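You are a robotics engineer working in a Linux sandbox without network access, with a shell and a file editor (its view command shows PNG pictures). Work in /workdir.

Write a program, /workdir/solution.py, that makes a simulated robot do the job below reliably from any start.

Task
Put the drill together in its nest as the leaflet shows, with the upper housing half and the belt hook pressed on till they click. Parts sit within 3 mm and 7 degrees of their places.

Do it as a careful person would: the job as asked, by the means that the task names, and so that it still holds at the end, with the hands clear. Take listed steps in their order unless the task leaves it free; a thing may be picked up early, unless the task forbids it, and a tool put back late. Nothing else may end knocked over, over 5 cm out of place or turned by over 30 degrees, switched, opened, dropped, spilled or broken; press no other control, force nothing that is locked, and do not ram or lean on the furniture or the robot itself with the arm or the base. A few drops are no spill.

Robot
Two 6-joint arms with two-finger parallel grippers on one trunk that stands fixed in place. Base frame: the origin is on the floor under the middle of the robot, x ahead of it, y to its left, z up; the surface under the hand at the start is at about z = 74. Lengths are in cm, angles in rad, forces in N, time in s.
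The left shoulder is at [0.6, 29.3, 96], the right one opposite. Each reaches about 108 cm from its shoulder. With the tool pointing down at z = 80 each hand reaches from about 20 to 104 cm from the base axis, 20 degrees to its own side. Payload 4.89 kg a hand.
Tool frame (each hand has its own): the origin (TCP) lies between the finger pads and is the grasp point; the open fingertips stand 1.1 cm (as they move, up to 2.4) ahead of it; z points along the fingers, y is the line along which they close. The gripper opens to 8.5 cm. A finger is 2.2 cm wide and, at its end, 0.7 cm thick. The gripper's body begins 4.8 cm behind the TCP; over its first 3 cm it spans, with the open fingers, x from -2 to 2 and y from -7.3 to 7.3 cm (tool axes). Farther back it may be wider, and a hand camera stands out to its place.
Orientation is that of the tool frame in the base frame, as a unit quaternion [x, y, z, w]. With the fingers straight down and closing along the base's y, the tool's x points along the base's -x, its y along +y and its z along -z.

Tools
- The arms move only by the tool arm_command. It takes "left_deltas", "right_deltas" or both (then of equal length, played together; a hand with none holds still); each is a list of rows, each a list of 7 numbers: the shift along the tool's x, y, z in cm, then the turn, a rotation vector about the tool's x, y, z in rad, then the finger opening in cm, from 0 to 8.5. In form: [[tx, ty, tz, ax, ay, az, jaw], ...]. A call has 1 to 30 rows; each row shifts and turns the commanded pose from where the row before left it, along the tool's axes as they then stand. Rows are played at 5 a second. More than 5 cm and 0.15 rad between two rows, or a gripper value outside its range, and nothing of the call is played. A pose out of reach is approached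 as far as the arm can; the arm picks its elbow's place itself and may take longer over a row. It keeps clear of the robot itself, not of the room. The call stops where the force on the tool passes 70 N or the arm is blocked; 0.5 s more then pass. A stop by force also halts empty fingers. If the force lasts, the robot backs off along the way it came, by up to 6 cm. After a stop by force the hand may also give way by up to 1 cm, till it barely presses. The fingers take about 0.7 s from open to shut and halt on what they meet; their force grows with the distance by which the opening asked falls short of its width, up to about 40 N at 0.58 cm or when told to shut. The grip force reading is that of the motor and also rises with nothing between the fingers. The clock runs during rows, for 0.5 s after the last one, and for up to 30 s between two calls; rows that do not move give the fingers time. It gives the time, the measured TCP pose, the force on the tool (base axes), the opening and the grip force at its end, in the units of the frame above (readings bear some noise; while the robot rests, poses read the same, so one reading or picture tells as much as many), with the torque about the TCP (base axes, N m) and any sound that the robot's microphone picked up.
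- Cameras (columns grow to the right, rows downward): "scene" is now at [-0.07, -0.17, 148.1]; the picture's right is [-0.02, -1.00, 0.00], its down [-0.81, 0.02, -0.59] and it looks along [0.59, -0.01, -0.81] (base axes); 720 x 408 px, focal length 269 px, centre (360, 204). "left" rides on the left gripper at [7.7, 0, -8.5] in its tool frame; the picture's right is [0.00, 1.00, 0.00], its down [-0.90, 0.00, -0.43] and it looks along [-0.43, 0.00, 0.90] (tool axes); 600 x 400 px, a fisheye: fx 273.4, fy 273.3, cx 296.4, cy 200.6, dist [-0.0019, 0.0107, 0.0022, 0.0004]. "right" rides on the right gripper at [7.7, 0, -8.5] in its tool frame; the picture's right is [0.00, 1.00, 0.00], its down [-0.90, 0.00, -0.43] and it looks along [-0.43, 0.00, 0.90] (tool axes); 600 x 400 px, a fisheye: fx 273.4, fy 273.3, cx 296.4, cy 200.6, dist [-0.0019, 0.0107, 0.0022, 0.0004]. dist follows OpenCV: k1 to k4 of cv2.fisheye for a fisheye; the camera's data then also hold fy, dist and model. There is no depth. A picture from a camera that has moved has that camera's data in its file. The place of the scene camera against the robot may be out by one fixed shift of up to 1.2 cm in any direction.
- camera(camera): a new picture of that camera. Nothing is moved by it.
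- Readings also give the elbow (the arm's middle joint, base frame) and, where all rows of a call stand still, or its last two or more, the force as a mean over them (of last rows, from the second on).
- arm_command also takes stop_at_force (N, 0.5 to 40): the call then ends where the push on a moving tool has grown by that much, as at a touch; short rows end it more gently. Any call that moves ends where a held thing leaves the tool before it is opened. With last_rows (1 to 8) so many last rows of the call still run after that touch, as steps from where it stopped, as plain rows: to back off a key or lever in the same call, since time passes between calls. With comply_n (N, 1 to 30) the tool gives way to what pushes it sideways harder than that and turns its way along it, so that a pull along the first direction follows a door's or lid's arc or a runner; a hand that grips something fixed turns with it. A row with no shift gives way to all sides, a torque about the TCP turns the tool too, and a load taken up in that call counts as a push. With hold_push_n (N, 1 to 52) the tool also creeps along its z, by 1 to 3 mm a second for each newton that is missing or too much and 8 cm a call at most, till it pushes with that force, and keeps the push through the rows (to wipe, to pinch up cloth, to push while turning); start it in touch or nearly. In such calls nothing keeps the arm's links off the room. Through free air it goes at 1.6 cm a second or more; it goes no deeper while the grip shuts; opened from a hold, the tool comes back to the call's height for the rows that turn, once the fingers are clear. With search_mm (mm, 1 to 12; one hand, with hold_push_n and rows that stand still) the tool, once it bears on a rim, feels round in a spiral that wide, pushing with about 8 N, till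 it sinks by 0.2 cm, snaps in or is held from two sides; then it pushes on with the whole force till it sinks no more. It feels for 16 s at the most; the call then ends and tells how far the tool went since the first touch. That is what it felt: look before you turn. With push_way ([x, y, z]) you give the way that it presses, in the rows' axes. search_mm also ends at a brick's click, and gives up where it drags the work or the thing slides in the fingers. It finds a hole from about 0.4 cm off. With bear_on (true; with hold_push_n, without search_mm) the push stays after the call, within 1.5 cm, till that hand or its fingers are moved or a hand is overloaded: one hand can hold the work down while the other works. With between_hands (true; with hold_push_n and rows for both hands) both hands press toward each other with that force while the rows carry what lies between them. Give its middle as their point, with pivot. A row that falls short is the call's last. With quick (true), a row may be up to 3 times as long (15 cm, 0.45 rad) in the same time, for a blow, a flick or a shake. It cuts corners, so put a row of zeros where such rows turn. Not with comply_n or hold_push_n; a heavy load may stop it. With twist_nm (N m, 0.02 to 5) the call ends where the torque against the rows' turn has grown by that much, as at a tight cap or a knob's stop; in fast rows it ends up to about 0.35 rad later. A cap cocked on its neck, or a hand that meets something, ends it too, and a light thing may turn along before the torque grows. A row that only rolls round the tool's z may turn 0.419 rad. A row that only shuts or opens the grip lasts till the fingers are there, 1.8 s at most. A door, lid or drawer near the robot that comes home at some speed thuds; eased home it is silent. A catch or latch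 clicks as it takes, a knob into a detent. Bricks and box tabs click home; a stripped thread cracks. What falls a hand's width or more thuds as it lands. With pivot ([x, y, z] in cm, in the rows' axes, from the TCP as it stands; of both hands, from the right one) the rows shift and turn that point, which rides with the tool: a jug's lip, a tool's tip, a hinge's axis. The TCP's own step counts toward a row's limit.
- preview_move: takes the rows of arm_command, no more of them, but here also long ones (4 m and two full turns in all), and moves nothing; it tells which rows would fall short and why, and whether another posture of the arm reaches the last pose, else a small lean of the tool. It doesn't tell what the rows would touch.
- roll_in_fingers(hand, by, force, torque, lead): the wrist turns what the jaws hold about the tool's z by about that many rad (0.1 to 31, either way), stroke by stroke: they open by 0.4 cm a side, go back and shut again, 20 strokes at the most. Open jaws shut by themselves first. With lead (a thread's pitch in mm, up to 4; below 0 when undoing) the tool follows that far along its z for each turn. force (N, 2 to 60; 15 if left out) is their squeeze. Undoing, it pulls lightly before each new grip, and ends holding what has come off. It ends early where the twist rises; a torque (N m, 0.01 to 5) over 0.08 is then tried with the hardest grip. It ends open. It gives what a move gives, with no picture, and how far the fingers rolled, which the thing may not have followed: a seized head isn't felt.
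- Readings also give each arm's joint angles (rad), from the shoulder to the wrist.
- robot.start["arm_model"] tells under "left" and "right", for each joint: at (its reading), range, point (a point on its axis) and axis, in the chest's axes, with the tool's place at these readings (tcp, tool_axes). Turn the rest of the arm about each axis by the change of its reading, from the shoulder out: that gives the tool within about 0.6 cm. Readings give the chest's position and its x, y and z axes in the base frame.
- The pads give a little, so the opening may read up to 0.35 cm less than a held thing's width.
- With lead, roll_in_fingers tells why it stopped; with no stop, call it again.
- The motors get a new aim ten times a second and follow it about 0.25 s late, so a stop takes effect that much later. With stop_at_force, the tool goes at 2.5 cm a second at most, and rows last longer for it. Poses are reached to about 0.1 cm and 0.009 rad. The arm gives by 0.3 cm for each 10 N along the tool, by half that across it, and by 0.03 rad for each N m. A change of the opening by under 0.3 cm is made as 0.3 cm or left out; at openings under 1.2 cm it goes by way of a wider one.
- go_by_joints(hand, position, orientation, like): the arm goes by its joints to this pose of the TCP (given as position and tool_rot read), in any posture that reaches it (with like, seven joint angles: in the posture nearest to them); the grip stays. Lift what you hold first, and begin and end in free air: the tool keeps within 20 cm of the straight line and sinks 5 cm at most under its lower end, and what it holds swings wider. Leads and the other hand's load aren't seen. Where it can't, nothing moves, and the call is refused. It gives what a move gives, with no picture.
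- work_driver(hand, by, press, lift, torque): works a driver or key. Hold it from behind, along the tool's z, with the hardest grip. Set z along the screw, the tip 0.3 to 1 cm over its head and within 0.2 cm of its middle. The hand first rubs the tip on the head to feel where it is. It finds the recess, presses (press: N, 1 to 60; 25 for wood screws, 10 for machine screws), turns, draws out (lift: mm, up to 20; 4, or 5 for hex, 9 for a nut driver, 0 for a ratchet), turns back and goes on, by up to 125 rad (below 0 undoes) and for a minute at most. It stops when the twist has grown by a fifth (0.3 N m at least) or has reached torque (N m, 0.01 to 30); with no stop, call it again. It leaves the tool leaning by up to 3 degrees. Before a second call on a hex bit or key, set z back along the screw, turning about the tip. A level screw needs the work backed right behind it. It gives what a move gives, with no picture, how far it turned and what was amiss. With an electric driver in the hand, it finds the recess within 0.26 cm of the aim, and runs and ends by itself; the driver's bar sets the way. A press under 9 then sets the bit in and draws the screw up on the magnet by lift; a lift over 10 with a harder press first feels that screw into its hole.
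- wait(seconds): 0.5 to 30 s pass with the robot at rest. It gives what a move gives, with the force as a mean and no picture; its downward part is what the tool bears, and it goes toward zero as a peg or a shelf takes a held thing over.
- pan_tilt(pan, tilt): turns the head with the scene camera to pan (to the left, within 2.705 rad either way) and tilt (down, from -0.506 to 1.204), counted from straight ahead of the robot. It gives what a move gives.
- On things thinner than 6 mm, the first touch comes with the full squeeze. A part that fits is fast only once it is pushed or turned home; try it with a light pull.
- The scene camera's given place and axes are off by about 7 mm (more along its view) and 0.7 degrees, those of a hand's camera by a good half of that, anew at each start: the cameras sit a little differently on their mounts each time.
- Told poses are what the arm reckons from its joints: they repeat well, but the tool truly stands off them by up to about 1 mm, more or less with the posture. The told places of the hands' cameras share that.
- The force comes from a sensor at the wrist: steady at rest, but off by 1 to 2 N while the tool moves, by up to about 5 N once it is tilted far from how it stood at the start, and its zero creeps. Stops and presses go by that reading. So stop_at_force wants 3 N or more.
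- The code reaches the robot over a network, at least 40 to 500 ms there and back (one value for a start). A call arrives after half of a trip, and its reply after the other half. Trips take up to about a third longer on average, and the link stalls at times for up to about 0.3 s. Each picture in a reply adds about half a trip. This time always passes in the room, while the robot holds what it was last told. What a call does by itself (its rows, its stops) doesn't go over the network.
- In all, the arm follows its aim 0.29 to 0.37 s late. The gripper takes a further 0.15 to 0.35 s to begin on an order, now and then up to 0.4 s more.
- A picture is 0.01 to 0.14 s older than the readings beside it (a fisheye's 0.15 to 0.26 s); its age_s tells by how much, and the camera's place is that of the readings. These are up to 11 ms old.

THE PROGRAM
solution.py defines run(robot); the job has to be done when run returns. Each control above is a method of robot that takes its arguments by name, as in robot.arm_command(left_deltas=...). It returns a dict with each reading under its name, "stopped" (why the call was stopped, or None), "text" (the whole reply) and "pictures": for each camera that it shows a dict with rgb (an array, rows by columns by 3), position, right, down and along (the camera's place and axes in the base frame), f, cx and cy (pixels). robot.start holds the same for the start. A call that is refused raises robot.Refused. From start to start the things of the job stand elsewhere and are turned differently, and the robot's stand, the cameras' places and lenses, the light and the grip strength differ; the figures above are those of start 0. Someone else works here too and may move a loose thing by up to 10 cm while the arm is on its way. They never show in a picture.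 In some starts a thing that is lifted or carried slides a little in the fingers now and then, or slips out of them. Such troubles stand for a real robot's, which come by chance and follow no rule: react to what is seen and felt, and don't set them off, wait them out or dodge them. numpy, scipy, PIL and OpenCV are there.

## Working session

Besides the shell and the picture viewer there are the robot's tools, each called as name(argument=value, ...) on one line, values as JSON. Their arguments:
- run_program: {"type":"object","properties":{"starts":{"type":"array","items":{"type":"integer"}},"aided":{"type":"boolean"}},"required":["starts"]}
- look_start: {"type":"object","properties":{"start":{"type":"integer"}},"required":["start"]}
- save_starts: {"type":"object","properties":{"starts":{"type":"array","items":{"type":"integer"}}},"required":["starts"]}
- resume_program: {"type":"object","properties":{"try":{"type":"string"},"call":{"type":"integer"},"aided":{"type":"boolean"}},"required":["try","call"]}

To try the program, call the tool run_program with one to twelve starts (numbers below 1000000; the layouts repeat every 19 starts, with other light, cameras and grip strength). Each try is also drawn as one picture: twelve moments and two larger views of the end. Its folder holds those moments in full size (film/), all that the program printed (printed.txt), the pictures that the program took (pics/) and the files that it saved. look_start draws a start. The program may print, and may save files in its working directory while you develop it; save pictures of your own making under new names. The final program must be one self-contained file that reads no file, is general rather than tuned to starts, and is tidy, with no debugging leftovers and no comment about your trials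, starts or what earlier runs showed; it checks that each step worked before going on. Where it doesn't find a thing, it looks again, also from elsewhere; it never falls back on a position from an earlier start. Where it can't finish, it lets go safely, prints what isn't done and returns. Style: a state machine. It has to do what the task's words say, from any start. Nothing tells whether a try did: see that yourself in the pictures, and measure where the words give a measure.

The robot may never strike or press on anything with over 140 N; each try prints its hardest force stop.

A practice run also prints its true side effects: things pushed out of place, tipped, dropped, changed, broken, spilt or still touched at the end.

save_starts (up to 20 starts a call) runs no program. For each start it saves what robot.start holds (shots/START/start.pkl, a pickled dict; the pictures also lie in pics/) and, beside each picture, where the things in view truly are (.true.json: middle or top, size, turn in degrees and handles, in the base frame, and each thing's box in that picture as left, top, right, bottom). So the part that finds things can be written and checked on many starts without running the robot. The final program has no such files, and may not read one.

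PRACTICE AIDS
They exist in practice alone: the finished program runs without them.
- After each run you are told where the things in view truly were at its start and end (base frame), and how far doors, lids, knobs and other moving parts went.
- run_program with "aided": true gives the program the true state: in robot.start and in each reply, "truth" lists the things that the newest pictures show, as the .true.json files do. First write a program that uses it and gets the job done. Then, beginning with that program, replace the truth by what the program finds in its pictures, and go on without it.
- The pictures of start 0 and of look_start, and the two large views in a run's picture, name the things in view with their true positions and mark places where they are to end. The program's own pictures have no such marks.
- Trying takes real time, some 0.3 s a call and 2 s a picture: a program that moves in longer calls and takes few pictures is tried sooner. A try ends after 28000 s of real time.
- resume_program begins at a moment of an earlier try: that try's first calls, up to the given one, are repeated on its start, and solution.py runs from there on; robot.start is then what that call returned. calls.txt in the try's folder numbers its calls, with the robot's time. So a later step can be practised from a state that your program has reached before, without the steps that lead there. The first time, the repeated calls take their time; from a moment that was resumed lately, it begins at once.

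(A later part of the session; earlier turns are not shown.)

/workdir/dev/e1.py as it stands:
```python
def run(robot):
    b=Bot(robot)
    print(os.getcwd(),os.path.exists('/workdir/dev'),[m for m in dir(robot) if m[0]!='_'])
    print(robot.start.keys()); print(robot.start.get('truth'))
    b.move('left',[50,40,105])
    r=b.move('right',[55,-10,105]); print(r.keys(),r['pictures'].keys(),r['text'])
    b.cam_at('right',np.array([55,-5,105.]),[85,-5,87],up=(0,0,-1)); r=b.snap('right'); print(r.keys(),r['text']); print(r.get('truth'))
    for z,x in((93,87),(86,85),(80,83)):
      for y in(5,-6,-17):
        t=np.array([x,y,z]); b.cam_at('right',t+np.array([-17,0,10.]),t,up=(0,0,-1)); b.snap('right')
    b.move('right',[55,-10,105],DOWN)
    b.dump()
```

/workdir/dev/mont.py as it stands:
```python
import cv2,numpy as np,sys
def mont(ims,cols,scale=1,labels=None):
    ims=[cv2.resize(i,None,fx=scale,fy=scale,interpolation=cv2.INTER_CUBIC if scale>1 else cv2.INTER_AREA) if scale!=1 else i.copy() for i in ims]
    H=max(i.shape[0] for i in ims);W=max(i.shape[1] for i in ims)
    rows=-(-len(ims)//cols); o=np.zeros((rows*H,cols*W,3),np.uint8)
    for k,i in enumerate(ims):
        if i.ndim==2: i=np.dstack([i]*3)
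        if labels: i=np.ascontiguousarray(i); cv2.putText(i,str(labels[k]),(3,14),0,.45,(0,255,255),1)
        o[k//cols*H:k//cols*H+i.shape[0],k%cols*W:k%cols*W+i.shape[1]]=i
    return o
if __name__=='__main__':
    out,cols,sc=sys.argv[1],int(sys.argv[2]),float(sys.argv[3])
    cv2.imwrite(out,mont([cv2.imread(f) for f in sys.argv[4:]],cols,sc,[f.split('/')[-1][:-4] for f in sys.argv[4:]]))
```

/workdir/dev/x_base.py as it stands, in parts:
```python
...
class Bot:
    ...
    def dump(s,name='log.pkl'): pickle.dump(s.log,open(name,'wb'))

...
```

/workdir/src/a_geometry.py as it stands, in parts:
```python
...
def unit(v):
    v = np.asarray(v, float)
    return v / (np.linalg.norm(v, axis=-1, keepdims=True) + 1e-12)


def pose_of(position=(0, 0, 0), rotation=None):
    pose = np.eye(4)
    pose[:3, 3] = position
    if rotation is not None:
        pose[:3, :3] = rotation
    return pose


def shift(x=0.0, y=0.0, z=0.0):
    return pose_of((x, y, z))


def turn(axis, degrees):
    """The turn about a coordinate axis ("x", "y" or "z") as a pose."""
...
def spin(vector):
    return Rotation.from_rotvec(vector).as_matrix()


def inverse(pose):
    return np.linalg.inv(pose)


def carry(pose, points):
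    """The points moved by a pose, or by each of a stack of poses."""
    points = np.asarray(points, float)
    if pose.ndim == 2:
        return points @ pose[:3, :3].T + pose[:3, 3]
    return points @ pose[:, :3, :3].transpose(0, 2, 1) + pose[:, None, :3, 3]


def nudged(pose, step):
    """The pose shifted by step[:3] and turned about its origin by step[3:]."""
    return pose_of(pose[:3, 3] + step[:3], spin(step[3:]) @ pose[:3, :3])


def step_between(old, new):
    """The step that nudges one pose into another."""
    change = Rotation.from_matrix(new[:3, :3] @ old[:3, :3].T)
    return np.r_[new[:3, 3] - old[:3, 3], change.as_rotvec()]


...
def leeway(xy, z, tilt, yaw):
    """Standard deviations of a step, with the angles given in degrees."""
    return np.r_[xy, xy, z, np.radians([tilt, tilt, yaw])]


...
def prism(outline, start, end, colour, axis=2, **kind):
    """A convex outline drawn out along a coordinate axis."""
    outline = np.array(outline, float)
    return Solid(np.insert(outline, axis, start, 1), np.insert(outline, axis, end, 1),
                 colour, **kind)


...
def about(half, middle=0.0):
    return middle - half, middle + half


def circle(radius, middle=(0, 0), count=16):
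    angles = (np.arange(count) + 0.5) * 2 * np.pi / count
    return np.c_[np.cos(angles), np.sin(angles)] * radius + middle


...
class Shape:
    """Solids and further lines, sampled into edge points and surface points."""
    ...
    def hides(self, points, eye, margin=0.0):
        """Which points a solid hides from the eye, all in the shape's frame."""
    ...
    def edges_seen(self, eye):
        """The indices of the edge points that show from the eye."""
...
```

View /workdir/v/a.png

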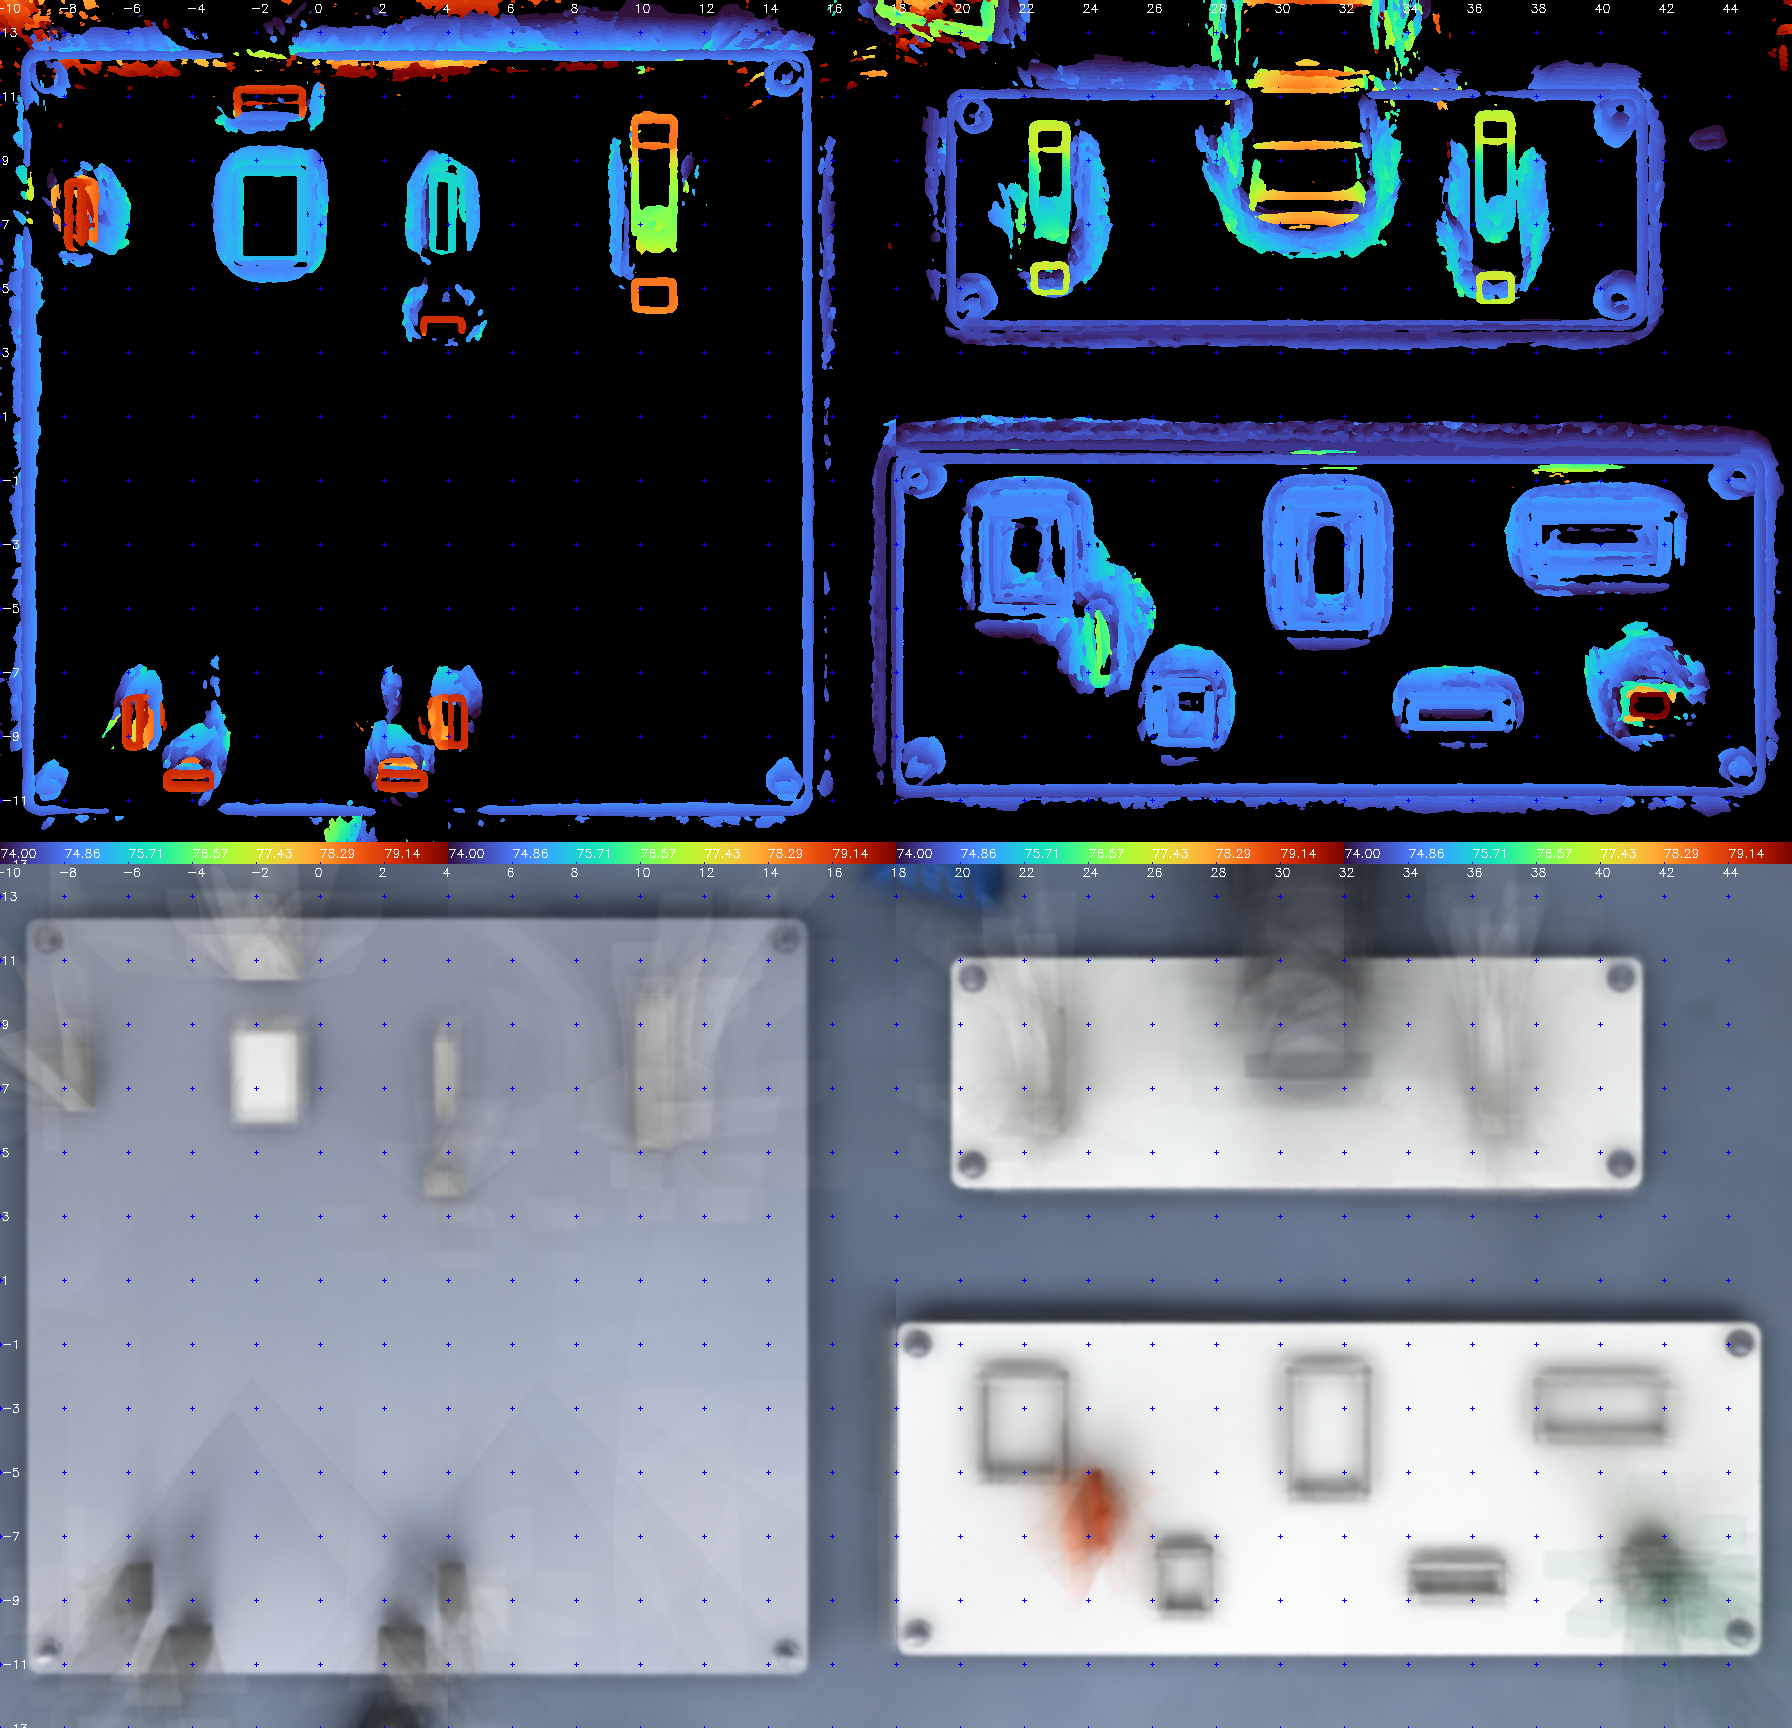

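```bash
cd /workdir; cat > src/c_vision.py <<'E'

# ----------------------------------------------------------------------------
# Pictures, and fitting shapes to their edges.
# ----------------------------------------------------------------------------

CAMERA_IN_TOOL = pose_of((7.7, 0, -8.5), np.array(
    [[0, 1, 0], unit([-0.9022, 0, -0.4313]), unit([-0.4313, 0, 0.9022])]).T)
OPPONENT = np.float32([[0.33, 0.34, 0.33], [0.6, -0.6, 0], [0.3, 0.3, -0.6]])


class Mount:
    """Where a hand's camera truly sits, relative to where it is told to be."""

    def __init__(self):
        self.pose = np.eye(4)


class View:
    """One picture of a hand's fisheye camera."""

    def __init__(self, picture, mount, opening):
        self.rgb, self.mount, self.opening = picture["rgb"], mount, opening
        u, _, vt = np.linalg.svd(np.array([picture[k] for k in ("right", "down", "along")]))
        self.told = pose_of(picture["position"], (u @ vt).T)
        self.tool = self.told @ inverse(CAMERA_IN_TOOL)
        self.focal = np.array([picture["f"], picture.get("fy", picture["f"])])
        self.centre = np.array([picture["cx"], picture["cy"]])
        self.distortion = np.array(picture.get("dist", np.zeros(4)), float)
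        self.load = None
        self.cache = {}

    @property
    def camera(self):
        return self.told @ self.mount.pose

    @property
    def eye(self):
        return self.camera[:3, 3]

    def image_of(self, local):
        """The pixels of points given in the camera's frame."""
        off_axis = np.hypot(local[..., 0], local[..., 1]) + 1e-9
        angle = np.arctan2(off_axis, local[..., 2])
        k, square = self.distortion, angle * angle
        bent = angle * (1 + square * (k[0] + square * (k[1] + square * (k[2] + square * k[3]))))
        return local[..., :2] * (bent / off_axis)[..., None] * self.focal + self.centre

    def pixels(self, points):
        return self.image_of(carry(inverse(self.camera), points))

    def rays(self, pixels):
        flat = (np.asarray(pixels, float) - self.centre) / self.focal
        bent = np.linalg.norm(flat, axis=-1, keepdims=True) + 1e-9
        angle, k = bent, self.distortion
        for _ in range(6):
            square = angle * angle
            angle = bent / (1 + square * (k[0] + square * (k[1] + square * (k[2] + square * k[3]))))
        local = np.concatenate([flat / bent * np.sin(angle), np.cos(angle)], -1)
        return local @ self.camera[:3, :3].T

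    @staticmethod
    def sample(image, pixels, blend=cv2.INTER_LINEAR):
        """The image's values at an array of pixels; 0 outside the image."""
        flat = pixels.reshape(-1, 2).astype(np.float32)
        count = len(flat)
        grid = np.zeros((count // 512 + 1, 512, 2), np.float32)
        grid.reshape(-1, 2)[:count] = flat
        values = cv2.remap(image, grid, None, blend)
        return values.reshape(-1, *image.shape[2:])[:count].reshape(pixels.shape[:-1] + image.shape[2:])

    def remembered(self, key, make):
        if key not in self.cache:
            self.cache[key] = make()
        return self.cache[key]

    def lit(self):
        """The mask of pixels within the lens's circle."""
        def make():
            mask = np.zeros(self.rgb.shape[:2], np.uint8)
            cv2.circle(mask, tuple(int(c) for c in self.centre), 296, 1, -1)
            mask[:2] = mask[-2:] = mask[:, :2] = mask[:, -2:] = 0
            return mask
        return self.remembered("lit", make)

    def outline(self, solids, pose, grow):
        """The mask of pixels that the solids cover."""
        mask = np.zeros(self.rgb.shape[:2], np.uint8)
        for solid in solids:
            ends = np.array([e[:2] for e in solid.edges])
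            points = np.concatenate([ends[:, 0] + t * (ends[:, 1] - ends[:, 0]) for t in (0, 0.5, 1)])
            pixels = self.pixels(carry(pose, points)).clip(-2000, 2000)
            cv2.fillConvexPoly(mask, cv2.convexHull(np.int32(pixels * 8)), 1, shift=3)
        return cv2.dilate(mask, np.ones((2 * grow + 1,) * 2, np.uint8))

    def free(self):
        """The mask of pixels that the hand does not cover."""
        def make():
            return self.lit() & (1 - self.outline(hand_solids(self.opening), self.tool, 2))
        return self.remembered(("free", self.mount.pose.round(2).tobytes()), make)

    def gradients(self, blur):
        """The gradients of brightness and of two colour differences, along u and v."""
        def make():
            image = cv2.GaussianBlur(self.rgb.astype(np.float32) @ OPPONENT.T, (0, 0), blur)
            return [cv2.Scharr(image, -1, *way) / 32 for way in ((1, 0), (0, 1))]
        return self.remembered(("gradients", blur), make)

    def edge_strength(self, pixels, normals, blur):
        """How strong an edge across the given normals is at the pixels."""
        gu, gv = (self.sample(g, pixels) for g in self.gradients(blur))
        nu, nv = normals[..., :1].astype(np.float32), normals[..., 1:].astype(np.float32)
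        across, along = gu * nu + gv * nv, gv * nu - gu * nv
        return np.sqrt((across * across - along * along).sum(-1).clip(0))


class Body:
    """A shape at a pose in the base frame, or in the tool frame if it is held."""

    def __init__(self, shape, pose, held=False, name=None):
        self.shape, self.pose, self.held, self.name = shape, np.array(pose), held, name

    def pose_in(self, view):
        return view.tool @ self.pose if self.held else self.pose

    @property
    def position(self):
        return self.pose[:3, 3]


def unhidden(view, points, others):
    """Which points in the base frame none of the other bodies hides in the view."""
    clear = np.ones(len(points), bool)
    eye = view.eye
    sight = unit(points - eye)
    for other in others:
        pose = other.pose_in(view)
        towards = pose[:3, 3] - eye
        near = clear & (np.linalg.norm(np.cross(sight, towards), axis=1) < other.shape.radius)
        if near.any():
            back = inverse(pose)
            clear[near] = ~other.shape.hides(carry(back, points[near]), carry(back, eye))
    return clear


def edges_in_view(view, body, others=(), mask=None):
    """The indices of the body's edge points that the view shows."""
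    pose = body.pose_in(view)
    seen = body.shape.edges_seen(carry(inverse(pose), view.eye))
    points = carry(pose, body.shape.points[seen])
    mask = view.free() if mask is None else mask
    inside = view.sample(mask, view.pixels(points), cv2.INTER_NEAREST) > 0
    seen, points = seen[inside], points[inside]
    return seen[unhidden(view, points, [o for o in others if o is not body])]


def edge_geometry(view, pose, shape, seen):
    """For edge points: their places, pixels, normals in the picture, and the
    gradient in space of their pixel along that normal."""
    points = carry(pose, shape.points[seen])
    moved = view.pixels(points + np.vstack([np.zeros(3), 0.01 * np.eye(3)])[:, None])
    slopes = (moved[1:] - moved[0]) / 0.01
    tangents = np.einsum("nk,knj->nj", shape.tangents[seen] @ pose[:3, :3].T, slopes)
    normals = unit(tangents)[:, ::-1] * [1, -1]
    return points, moved[0], normals, np.einsum("knj,nj->nk", slopes, normals)


def edge_offsets(view, pixels, normals, reach):
    """How far along each normal the likeliest edge lies, and how sure that is."""
    blur = 0.7 if reach < 5 else 1.2
    step = max(0.5, reach / 12)
    along = np.arange(-reach - step, reach + 1.5 * step, step)
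    strength = view.edge_strength(pixels[:, None] + along[:, None] * normals[:, None],
                                  normals[:, None], blur)
    before, middle, after = strength[:, :-2], strength[:, 1:-1], strength[:, 2:]
    peak = (middle >= before) & (middle > after)
    merit = peak * middle / (middle + 12) * np.exp(-(along[1:-1] / reach) ** 2)
    best = merit.argmax(1)
    rows = np.arange(len(best))
    a, b, c = before[rows, best], middle[rows, best], after[rows, best]
    offsets = along[1:-1][best] + step * 0.5 * (a - c) / np.minimum(a - 2 * b + c, -1e-6)
    return offsets, peak[rows, best] * b * b / (b * b + 25)


def fit(views, bodies, leeways, reaches=(4, 3, 2, 2, 1.5), others=(), mounts=(), priors=None):
    """Move the bodies, and the given camera mounts, till their edges lie on those in
    the views. leeways and priors tell how far each body may be from which pose."""
    priors = priors or [b.pose.copy() for b in bodies]
    spread = np.concatenate(list(leeways) + [leeway(0.6, 0.6, 0.7, 0.7)] * len(mounts))
    stiffness = 1 / np.maximum(spread, 1e-5) ** 2
    seen = {}
    for round_, reach in enumerate(reaches):
        rows, misses, weights = [], [], []
        for (i, body), (j, view) in itertools.product(enumerate(bodies), enumerate(views)):
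            if round_ % 3 == 0:
                seen[i, j] = edges_in_view(view, body, list(others) + list(bodies))
            if len(seen[i, j]) < 4:
                continue
            pose = body.pose_in(view)
            points, pixels, normals, slopes = edge_geometry(view, pose, body.shape, seen[i, j])
            offsets, sure = edge_offsets(view, pixels, normals, reach)
            row = np.zeros((len(points), len(spread)))
            frame = view.tool[:3, :3] if body.held else np.eye(3)
            row[:, 6 * i:6 * i + 6] = np.c_[slopes @ frame, np.cross(points - pose[:3, 3], slopes) @ frame]
            if view.mount in mounts:
                k = 6 * (len(bodies) + list(mounts).index(view.mount))
                frame = view.told[:3, :3]
                row[:, k:k + 6] = -np.c_[slopes @ frame, np.cross(points - view.eye, slopes) @ frame]
            rows.append(row)
            misses.append(offsets)
            weights.append(sure * 0.5)
        if not rows:
            return
        rows, misses, weights = np.vstack(rows), np.concatenate(misses), np.concatenate(weights)
        drift = np.concatenate([step_between(p, b.pose) for p, b in zip(priors, bodies)]
                               + [step_between(np.eye(4), m.pose) for m in mounts])
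        step = np.zeros(len(spread))
        for scale in (0.7 * reach, 0.4 * reach, 0.3 * reach):
            weight = weights / (1 + ((misses - rows @ step) / scale) ** 2) ** 2
            step = np.linalg.solve((rows.T * weight) @ rows + np.diag(stiffness),
                                   rows.T @ (weight * misses) - stiffness * drift)
        for thing, change in zip(list(bodies) + list(mounts), step.reshape(-1, 6)):
            thing.pose = nudged(thing.pose, change)

E
cat > src/b_models.py <<'E'

def finger_reach(opening):
    """How far the fingertips stand ahead of the TCP; they swing out as they close."""
    return np.sqrt(5.7 ** 2 - (opening / 2 - 0.5) ** 2) - 3.25


def hand_solids(opening):
    half, tip = opening / 2, finger_reach(opening)
    solids = [prism([(-3.4, -12), (-4.2, -7.5), (-2.2, -4.7), (2.2, -4.7), (4.2, -7.5), (3.4, -12)],
                    -2.1, 2.1, "black", axis=0)]
    for s in (-1, 1):
        solids += [
            box(about(1.1), sorted((s * half, s * (half + 0.7))), (tip - 3.75, tip), "black"),
            prism([(s * (half + 0.7), tip - 0.5), (s * (half + 1.35), tip - 0.7),
                   (s * (half + 1.5), tip - 3.75), (s * (half + 0.7), tip - 3.75)], -0.8, 0.8, "black", axis=0),
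            prism([(s * (half + 0.2), tip - 3.7), (s * (half + 1.4), tip - 3.4), (s * 2.2, -7.2),
                   (s * 0.7, -7.2)], -2, 2, "black", axis=0),
            prism([(s * (half + 1.0), tip - 3.7), (s * (half + 3.0), tip - 3.8), (s * 7.0, -8),
                   (s * 5.2, -8)], -1.6, 1.6, "black", axis=0)]
    return solids

E
cat > dev/lib.py <<'E'
import sys,pickle,glob,json,os
sys.path.insert(0,'/workdir/dev')
for _f in sorted(glob.glob('/workdir/src/*.py')): exec(compile(open(_f).read(),_f,'exec'))
from mont import mont
np.set_printoptions(precision=3,suppress=True,linewidth=160)
def load(f,ba=True):
    L=pickle.load(open(f'/workdir/runs/{f}/log.pkl','rb')); M={'left':Mount(),'right':Mount()}
    V=[]
    for l in L:
        v=View(l['pic'],M[l['hand']],l['w']); v.tag=l['tag']; v.truth={t['name']:t for t in l['truth'] or []}; v.l=l; V.append(v)
    if os.path.exists(f'/workdir/runs/{f}/mount.pkl'): V[0].mount.pose=pickle.load(open(f'/workdir/runs/{f}/mount.pkl','rb'))
    elif ba and os.path.exists(f'/workdir/runs/{f}/ba.pkl'):
        x=pickle.load(open(f'/workdir/runs/{f}/ba.pkl','rb'))[0]
        if np.linalg.norm(x[:3])<1: V[0].mount.pose=pose_of(x[:3],spin(x[3:]))
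    return V
def gam(i,g=.7): return (255*(i/255.)**g).astype(np.uint8)
def overlay(view,bodies,sc=3,crop=None,others=(),g=.7,size=None,mask=None,dots=True):
    im=gam(view.rgb,g)[...,::-1]
    if crop is not None:
        c,r=crop; c=np.asarray(c); px=view.pixels(c); rp=int(r*273/np.linalg.norm(c-view.eye))+1; x0,y0=int(px[0])-rp,int(px[1])-rp
        if size: sc=size/(2*rp)
        im=cv2.warpAffine(im,np.array([[sc,0,-x0*sc+(sc-1)/2],[0,sc,-y0*sc+(sc-1)/2]]),(int(round(2*rp*sc)),)*2,flags=cv2.INTER_CUBIC)
    else: x0=y0=0; im=cv2.resize(im,None,fx=sc,fy=sc,interpolation=cv2.INTER_CUBIC)
    im=np.ascontiguousarray(im)
    for k,b in enumerate(bodies):
        s=edges_in_view(view,b,list(others)+list(bodies),mask)
        for p in (view.pixels(carry(b.pose_in(view),b.shape.points[s]))-[x0,y0])*sc+(sc-1)/2:
            cv2.circle(im,(int(p[0]*16),int(p[1]*16)),12 if sc>2 else 6,[(255,0,255),(0,255,0),(255,255,0),(0,0,255)][k%4],-1,shift=4)
    return im
def fitparams(make,th,groups,reaches=(4,3,2,1.5,1.5),mounts=(),sig=.3,fixed=(),lens=False,verbose=True,mask=None):
    """make(th)->Shape ; groups: list of (views, body, leeway, others). Optimises shape parameters, poses, mounts."""
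    th=dict(th); names=[k for k in th if k not in fixed]; th0=dict(th); nb=len(groups); pri=[g[1].pose.copy() for g in groups]
    spread=np.concatenate([g[2] for g in groups]+[leeway(.6,.6,.7,.7)]*len(mounts)+[np.full(len(names),sig)]+([np.array([3,3,3,.02])] if lens else []))
    K=1/np.maximum(spread,1e-5)**2; k0=6*(nb+len(mounts)); tot=np.zeros(4)
    for reach in reaches:
        sh=make(th); dS=[(make({**th,n:th[n]+1e-3}).segments-sh.segments)/1e-3 for n in names]
        dP=np.array([d[sh.index,0]*(1-sh.share[:,None])+d[sh.index,1]*sh.share[:,None] for d in dS]).reshape(len(names),len(sh.index),3)
        R=[];Mi=[];W=[]
        for i,(views,b,_,others) in enumerate(groups):
            b.shape=sh
            for v in views:
                s=edges_in_view(v,b,others,mask(v) if mask else None)
                if len(s)<4: continue
                pose=b.pose_in(v); pts,px,n,sl=edge_geometry(v,pose,sh,s); off,sure=edge_offsets(v,px,n,reach)
                row=np.zeros((len(s),len(spread))); fr=v.tool[:3,:3] if b.held else np.eye(3)
                row[:,6*i:6*i+6]=np.c_[sl@fr,np.cross(pts-pose[:3,3],sl)@fr]
                if v.mount in mounts:
                    k=6*(nb+list(mounts).index(v.mount)); fr=v.told[:3,:3]; row[:,k:k+6]=-np.c_[sl@fr,np.cross(pts-v.eye,sl)@fr]
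                row[:,k0:k0+len(names)]=np.einsum('pnk,nk->np',dP[:,s],sl@pose[:3,:3])
                if lens:
                    d=px-v.centre; row[:,-4:]=np.c_[n,(d*n).sum(1)/273,(d*n).sum(1)*(d**2).sum(1)/273**2]
                R.append(row);Mi.append(off);W.append(sure*.5)
        R=np.vstack(R);Mi=np.concatenate(Mi);W=np.concatenate(W)
        drift=np.concatenate([step_between(p,g[1].pose) for p,g in zip(pri,groups)]+[step_between(np.eye(4),m.pose) for m in mounts]+[np.array([th[n]-th0[n] for n in names])]+([tot] if lens else []))
        st=np.zeros(len(spread))
        for sc in (.7*reach,.4*reach,.3*reach):
            w=W/(1+((Mi-R@st)/sc)**2)**2; H=(R.T*w)@R+np.diag(K); st=np.linalg.solve(H,R.T@(w*Mi)-K*drift)
        for t,c in zip([g[1] for g in groups]+list(mounts),st[:k0].reshape(-1,6)): t.pose=nudged(t.pose,c)
        for n,d in zip(names,st[k0:]): th[n]+=d
        if lens:
            tot+=st[-4:]
            for v in {id(v):v for g in groups for v in g[0]}.values(): v.centre=v.centre+st[-4:-2]; v.focal=v.focal+st[-2]; v.distortion=v.distortion+[st[-1],0,0,0]
    sh=make(th)
    for g in groups: g[1].shape=sh
    if verbose:
        sd=np.sqrt(np.diag(np.linalg.inv(H)))[k0:]
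        print('res',np.median(abs(Mi[W>.3])).round(2),'n',len(Mi),'lens',tot if lens else '')
        print(', '.join(f"{n}={th[n]:.2f}"+('?' if e>.03 else '') for n,e in zip(names,sd)))
        for g in groups: print(' pose',g[1].pose[:3,3],Rotation.from_matrix(g[1].pose[:3,:3]).as_euler('xyz',degrees=True))
        for m in mounts: print(' mount',m.pose[:3,3],np.degrees(step_between(np.eye(4),m.pose)[3:]))
    return th
E
cat > dev/m_nest.py <<'E'
from lib import *
def post(axis,face,sign,mid,half,t):
    o=[(face,t['z0']),(face,t['zc']),(face+sign*t['ch'],t['zt']),(face+sign*t['th'],t['zt']),(face+sign*t['th'],t['z0'])]
    return prism(o,mid-half,mid+half,'cream',axis=axis)
def make(t):
    S=[box((t['x0'],t['x1']),(t['y0'],t['y1']),(0,t['z0']),'metal')]
    S+=[post(1,t['a'],-1,t['am'],t['ah'],t),post(1,t['b'],1,t['bm'],t['bh'],t),post(1,t['c'],-1,t['cm'],t['chh'],t),
        post(0,t['d'],-1,t['dm'],t['dh'],t),post(0,t['d'],-1,t['em'],t['eh'],t),post(0,t['f'],1,t['fm'],t['fh'],t),post(0,t['g'],-1,t['gm'],t['gh'],t)]
    S+=[box((t['p0'],t['p1']),(t['p2'],t['p3']),(t['z0'],t['pz']),'cream'),box((t['q0'],t['q1']),(t['q2'],t['q3']),(t['z0'],t['qz']),'cream')]
    S+=[box((t['s0'],t['s1']),(t['s2'],t['s3']),(t['z0'],t['sz']),'cream'),box((t['s0'],t['s1']),(t['s4'],t['s5']),(t['z0'],t['sz']),'cream'),box((t['s0'],t['s1']),(t['s3'],t['s4']),(t['z0'],2.6),'cream',shown=False)]
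    S+=[box((t['t0'],t['t1']),(t['t2'],t['t3']),(0,t['tz']),'cream'),box((t['u0'],t['u1']),(t['u2'],t['u3']),(0,t['tz']),'cream')]
    return Shape(S,spacing=.3,patch=3)
th=dict(x0=-9.15,x1=15.2,y0=-11.3,y1=12.3,z0=.8,zc=4.4,zt=4.95,ch=.35,th=.75,a=-5.3,am=-8.55,ah=.75,b=3.75,bm=-8.55,bh=.75,c=-7.15,cm=7.35,chh=1.05,d=-9.85,dm=-4.1,dh=.7,em=2.55,eh=.7,f=10.45,fm=-1.6,fh=1,g=4.45,gm=3.85,gh=.6,
 p0=-2.6,p1=-.6,p2=6.,p3=8.7,pz=1.3,q0=3.55,q1=4.15,q2=6.15,q3=8.5,qz=1.6,s0=9.85,s1=11.05,s2=4.3,s3=5.2,s4=9.45,s5=10.4,sz=4.3,t0=18,t1=45,t2=-10.7,t3=-.3,tz=.6,u0=19.7,u1=41.3,u2=3.9,u3=11.1)
V8=[v for v in load('007_start8') if v.tag not in('grip','self')]; V0=load('006_start0'); V2=[v for v in load('005_start2') if v.tag!='leaf']
G=[(V8,Body(None,shift(74.4,8,74)@turn('z',-90)),leeway(.3,.001,.01,.3),[]),(V0[21:],Body(None,shift(59.4,-7,74)@turn('z',-90)),leeway(.3,.001,.01,.3),[]),(V2,Body(None,shift(59.4,8,74)@turn('z',-90)),leeway(.3,.001,.01,.3),[])]
M=[V8[0].mount,V0[0].mount,V2[0].mount]
th=fitparams(make,th,G,mounts=M,reaches=(4,3,2,2,1.5),fixed=('t0','t3'))
for f,m in zip(('007_start8','006_start0','005_start2'),M): pickle.dump(m.pose,open(f'runs/{f}/mount.pkl','wb'))
cv2.imwrite('v/a.png',mont([overlay(V8[i],[G[0][1]],1.5) for i in (1,7,13,21)],2))
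th=fitparams(make,th,G,mounts=M,reaches=(2,1.5,1.5),fixed=('t0','t3'),lens=True)
E
time python3 dev/m_nest.py
```

```text
res 0.26 n 77519 lens 
x0=-9.20, x1=15.19, y0=-11.29, y1=12.32, z0=0.69, zc=4.57, zt=5.18, ch=0.40, th=0.81, a=-5.27, am=-8.52, ah=0.75, b=3.66, bm=-8.52, bh=0.75, c=-7.08, cm=7.33, chh=1.00, d=-9.74, dm=-4.10, dh=0.70, em=2.49, eh=0.70, f=10.40, fm=-1.61, fh=1.01, g=4.43, gm=3.79, gh=0.61, p0=-2.61, p1=-0.62, p2=5.91, p3=8.70, pz=1.42, q0=3.48, q1=4.09, q2=6.15, q3=8.50, qz=1.69, s0=9.80, s1=11.00, s2=4.37, s3=5.21, s4=9.46, s5=10.27, sz=4.47, t1=44.96, t2=-10.68, tz=0.52, u0=19.69, u1=41.27, u2=3.92, u3=11.10
 pose [74.369  7.95  74.   ] [  0.001  -0.017 -90.016]
 pose [59.609 -7.092 74.   ] [  0.005  -0.009 -89.965]
 pose [59.403  8.072 74.   ] [  0.006   0.008 -89.986]
 mount [0.091 0.231 0.403] [ 0.176 -0.06   0.111]
 mount [ 0.62  -0.1    0.461] [-0.013 -0.41  -0.148]
 mount [ 0.277 -0.276  0.624] [-0.208 -0.403 -0.016]
res 0.25 n 77364 lens [-0.107  0.115  1.341 -0.002]
x0=-9.20, x1=15.19, y0=-11.29, y1=12.32, z0=0.69, zc=4.59, zt=5.20, ch=0.40, th=0.81, a=-5.27, am=-8.52, ah=0.75, b=3.66, bm=-8.52, bh=0.75, c=-7.07, cm=7.33, chh=1.00, d=-9.74, dm=-4.10, dh=0.70, em=2.50, eh=0.70, f=10.40, fm=-1.61, fh=1.01, g=4.43, gm=3.79, gh=0.61, p0=-2.60, p1=-0.62, p2=5.91, p3=8.71, pz=1.42, q0=3.48, q1=4.09, q2=6.15, q3=8.50, qz=1.69, s0=9.80, s1=11.00, s2=4.38, s3=5.21, s4=9.46, s5=10.27, sz=4.48, t1=44.97, t2=-10.68, tz=0.51, u0=19.69, u1=41.27, u2=3.92, u3=11.10
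 pose [74.37   7.954 74.   ] [  0.002  -0.027 -90.018]
 pose [59.608 -7.09  74.   ] [  0.009  -0.011 -89.961]
 pose [59.402  8.075 74.   ] [  0.011   0.01  -89.986]
 mount [0.089 0.222 0.313] [ 0.105 -0.079  0.112]
 mount [ 0.614 -0.105  0.363] [-0.067 -0.416 -0.15 ]
 mount [ 0.277 -0.297  0.55 ] [-0.314 -0.425 -0.015]
real	0m14.893s
user	0m25.619s
sys	0m1.222s
```

View /workdir/v/a.png

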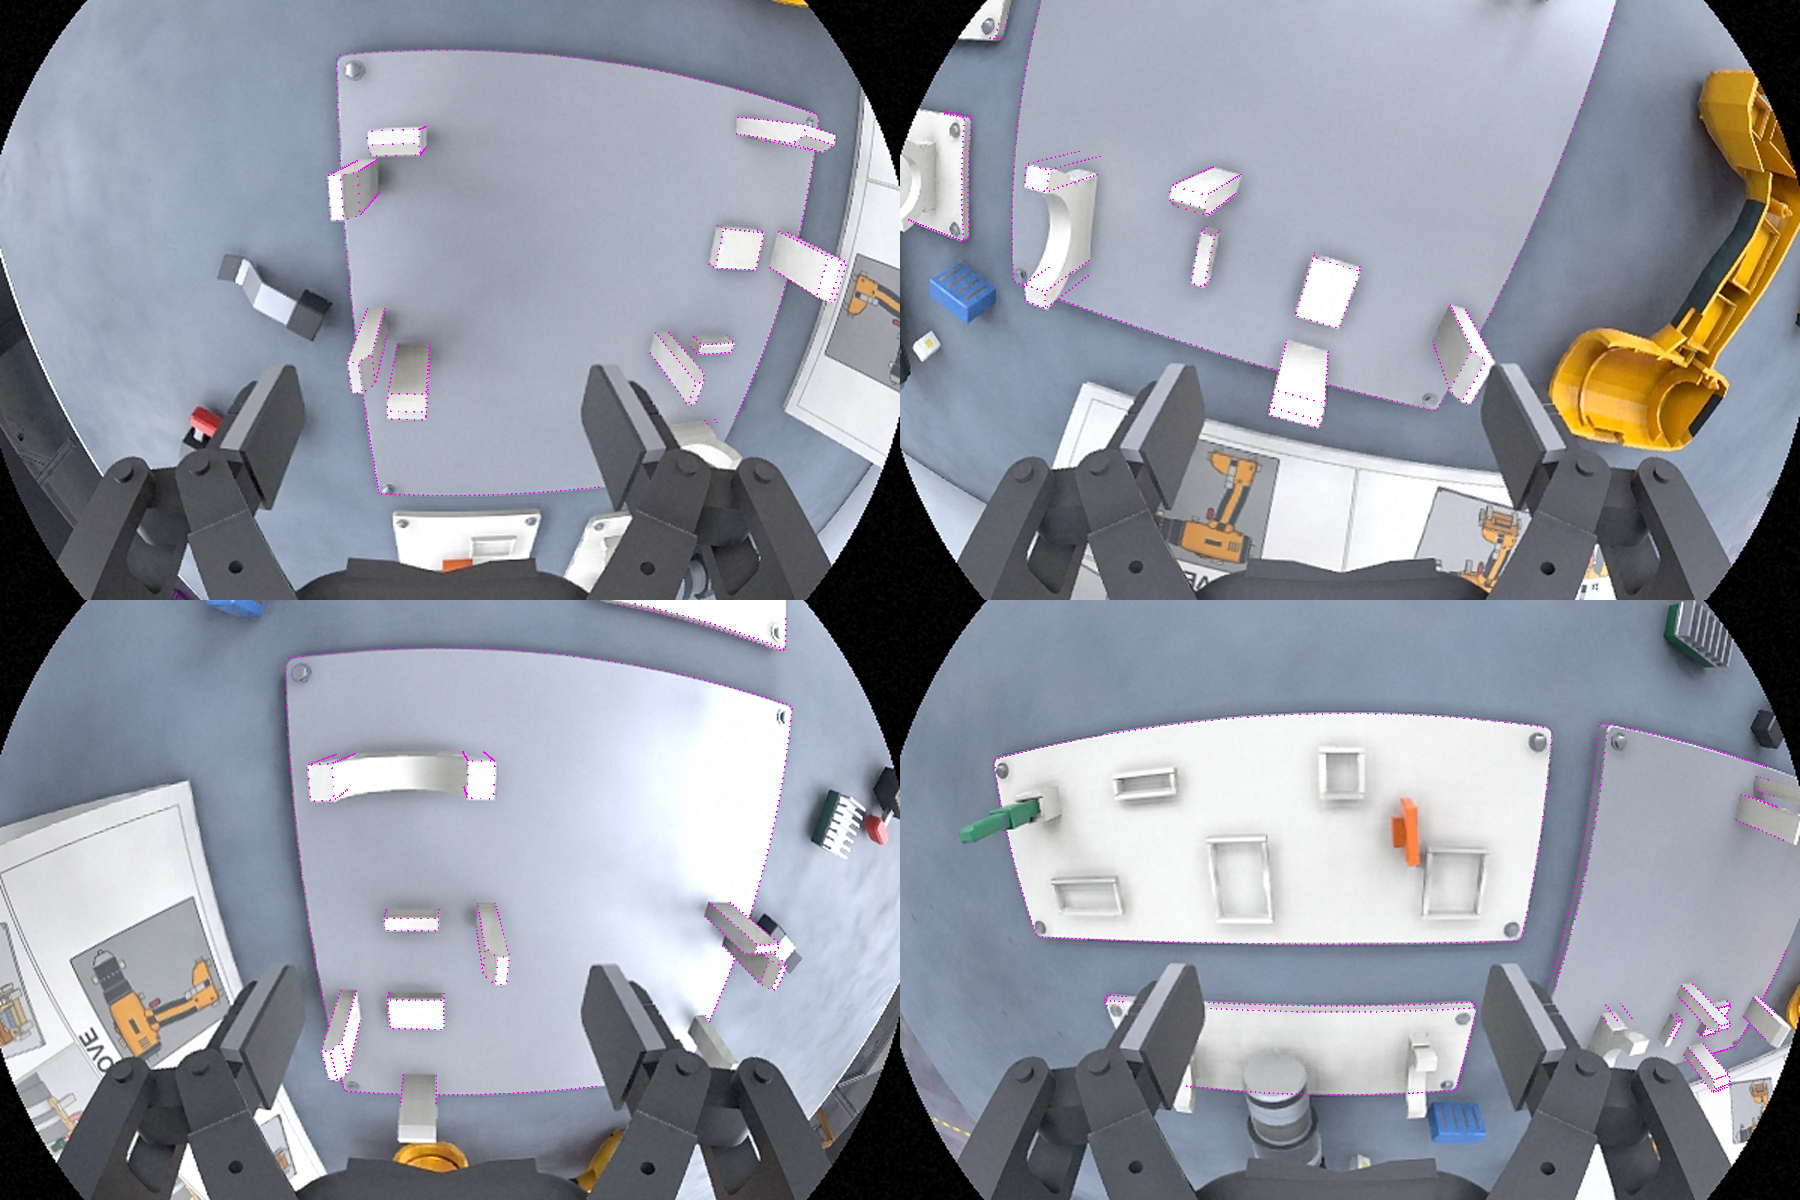

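```bash
cd /workdir; cat > dev/m_fing.py <<'E'
from lib import *
V8=load('007_start8'); V0=load('006_start0'); V2=[v for v in load('005_start2') if v.tag!='leaf']
def mk(w):
  def make(t):
    S=[]
    for s in (-1,1):
        S+=[box(about(t['hx']),sorted((s*t['half'],s*(t['half']+t['th']))),(t['tip']-t['len'],t['tip']),'black')]
    return Shape(S+[type('x',(),{})] [:0]+[ (setattr(x,'shown',False) or x) for x in hand_solids(w) if len(x.corners) and x.corners[:,0].max()>1.2],spacing=.1,patch=3)
  return make
ims=[]
for V in (V8[:40:2],V0[::3],V2[::2]):
    b=Body(None,np.eye(4),held=True); w=V[0].opening
    print(w,finger_reach(w)); fitparams(mk(w),dict(hx=1.1,half=w/2,th=.7,tip=finger_reach(w),len=3.75),[(V,b,leeway(.1,.001,.01,.01),[])],mask=lambda v:v.lit(),reaches=(6,4,3,2,2,1.5))
    ims.append(overlay(V[3],[b],3,mask=V[3].lit(),g=.5)[600:,300:1500])
for v in V8:
    if v.tag=='self':
        w=v.l['w']=[u for u in V8 if u.tag=='grip'][[u for u in V8 if u.tag=='self'].index(v)+1].l['ow']; v.opening=w
        b=Body(None,np.eye(4),held=True); print(w,finger_reach(w))
        fitparams(mk(w),dict(hx=1.1,half=w/2,th=.7,tip=finger_reach(w),len=3.75),[([v],b,leeway(.001,.001,.01,.01),[])],mask=lambda v:v.lit(),reaches=(6,4,3,2,2,1.5),fixed=('hx',))
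        if 1<w<3: ims.append(overlay(v,[b],3,mask=v.lit(),g=.5)[600:,300:1500])
cv2.imwrite('v/a.png',mont(ims,2,.75))
E
python3 dev/m_fing.py
```

```text
8.51 1.0383534136076058
res 0.09 n 6700 lens 
hx=1.22, half=4.31?, th=0.49, tip=1.21?, len=3.78?
 pose [0.03  0.003 0.   ] [ 0.001 -0.     0.003]
8.52 1.033970121277692
res 0.24 n 7429 lens 
hx=1.22, half=4.32?, th=0.50, tip=1.18?, len=3.76?
 pose [0.023 0.038 0.   ] [ 0.008  0.    -0.   ]
8.53 1.0295764977389998
res 0.13 n 8160 lens 
hx=1.22, half=4.31?, th=0.50, tip=1.24?, len=3.78?
 pose [ 0.031 -0.     0.   ] [ 0.005 -0.     0.003]
0.0 2.4280278266313564
res 0.24 n 178 lens 
half=-0.06, th=0.63, tip=2.08?, len=3.43?
 pose [-0. -0. -0.] [-0. -0. -0.]
0.0 2.4280278266313564
res 0.3 n 176 lens 
half=0.06, th=0.51, tip=2.41?, len=3.76?
 pose [-0.  0. -0.] [ 0. -0.  0.]
2.0 2.4280278266313564
res 0.14 n 308 lens 
half=1.00, th=0.66, tip=2.42?, len=3.71?
 pose [-0.  0. -0.] [0. 0. 0.]
4.0 2.249090833947008
res 0.1 n 310 lens 
half=2.00, th=0.66, tip=2.27?, len=3.74?
 pose [-0.  0.  0.] [0. 0. 0.]
6.01 1.8700561520358354
res 0.13 n 315 lens 
half=3.00, th=0.66, tip=1.91?, len=3.74?
 pose [-0.  0.  0.] [ 0.  0. -0.]
8.47 1.0557839007548901
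res 0.13 n 320 lens 
half=4.25, th=0.66, tip=1.13?, len=3.74?
 pose [-0.  0.  0.] [ 0. -0. -0.]
8.47 1.0557839007548901
res 0.15 n 320 lens 
half=4.25, th=0.66, tip=1.12?, len=3.74?
 pose [-0.  0.  0.] [ 0. -0. -0.]
4.05 2.242210392911036
res 0.14 n 310 lens 
half=2.03, th=0.66, tip=2.26?, len=3.73?
 pose [-0.  0.  0.] [ 0. -0.  0.]
```

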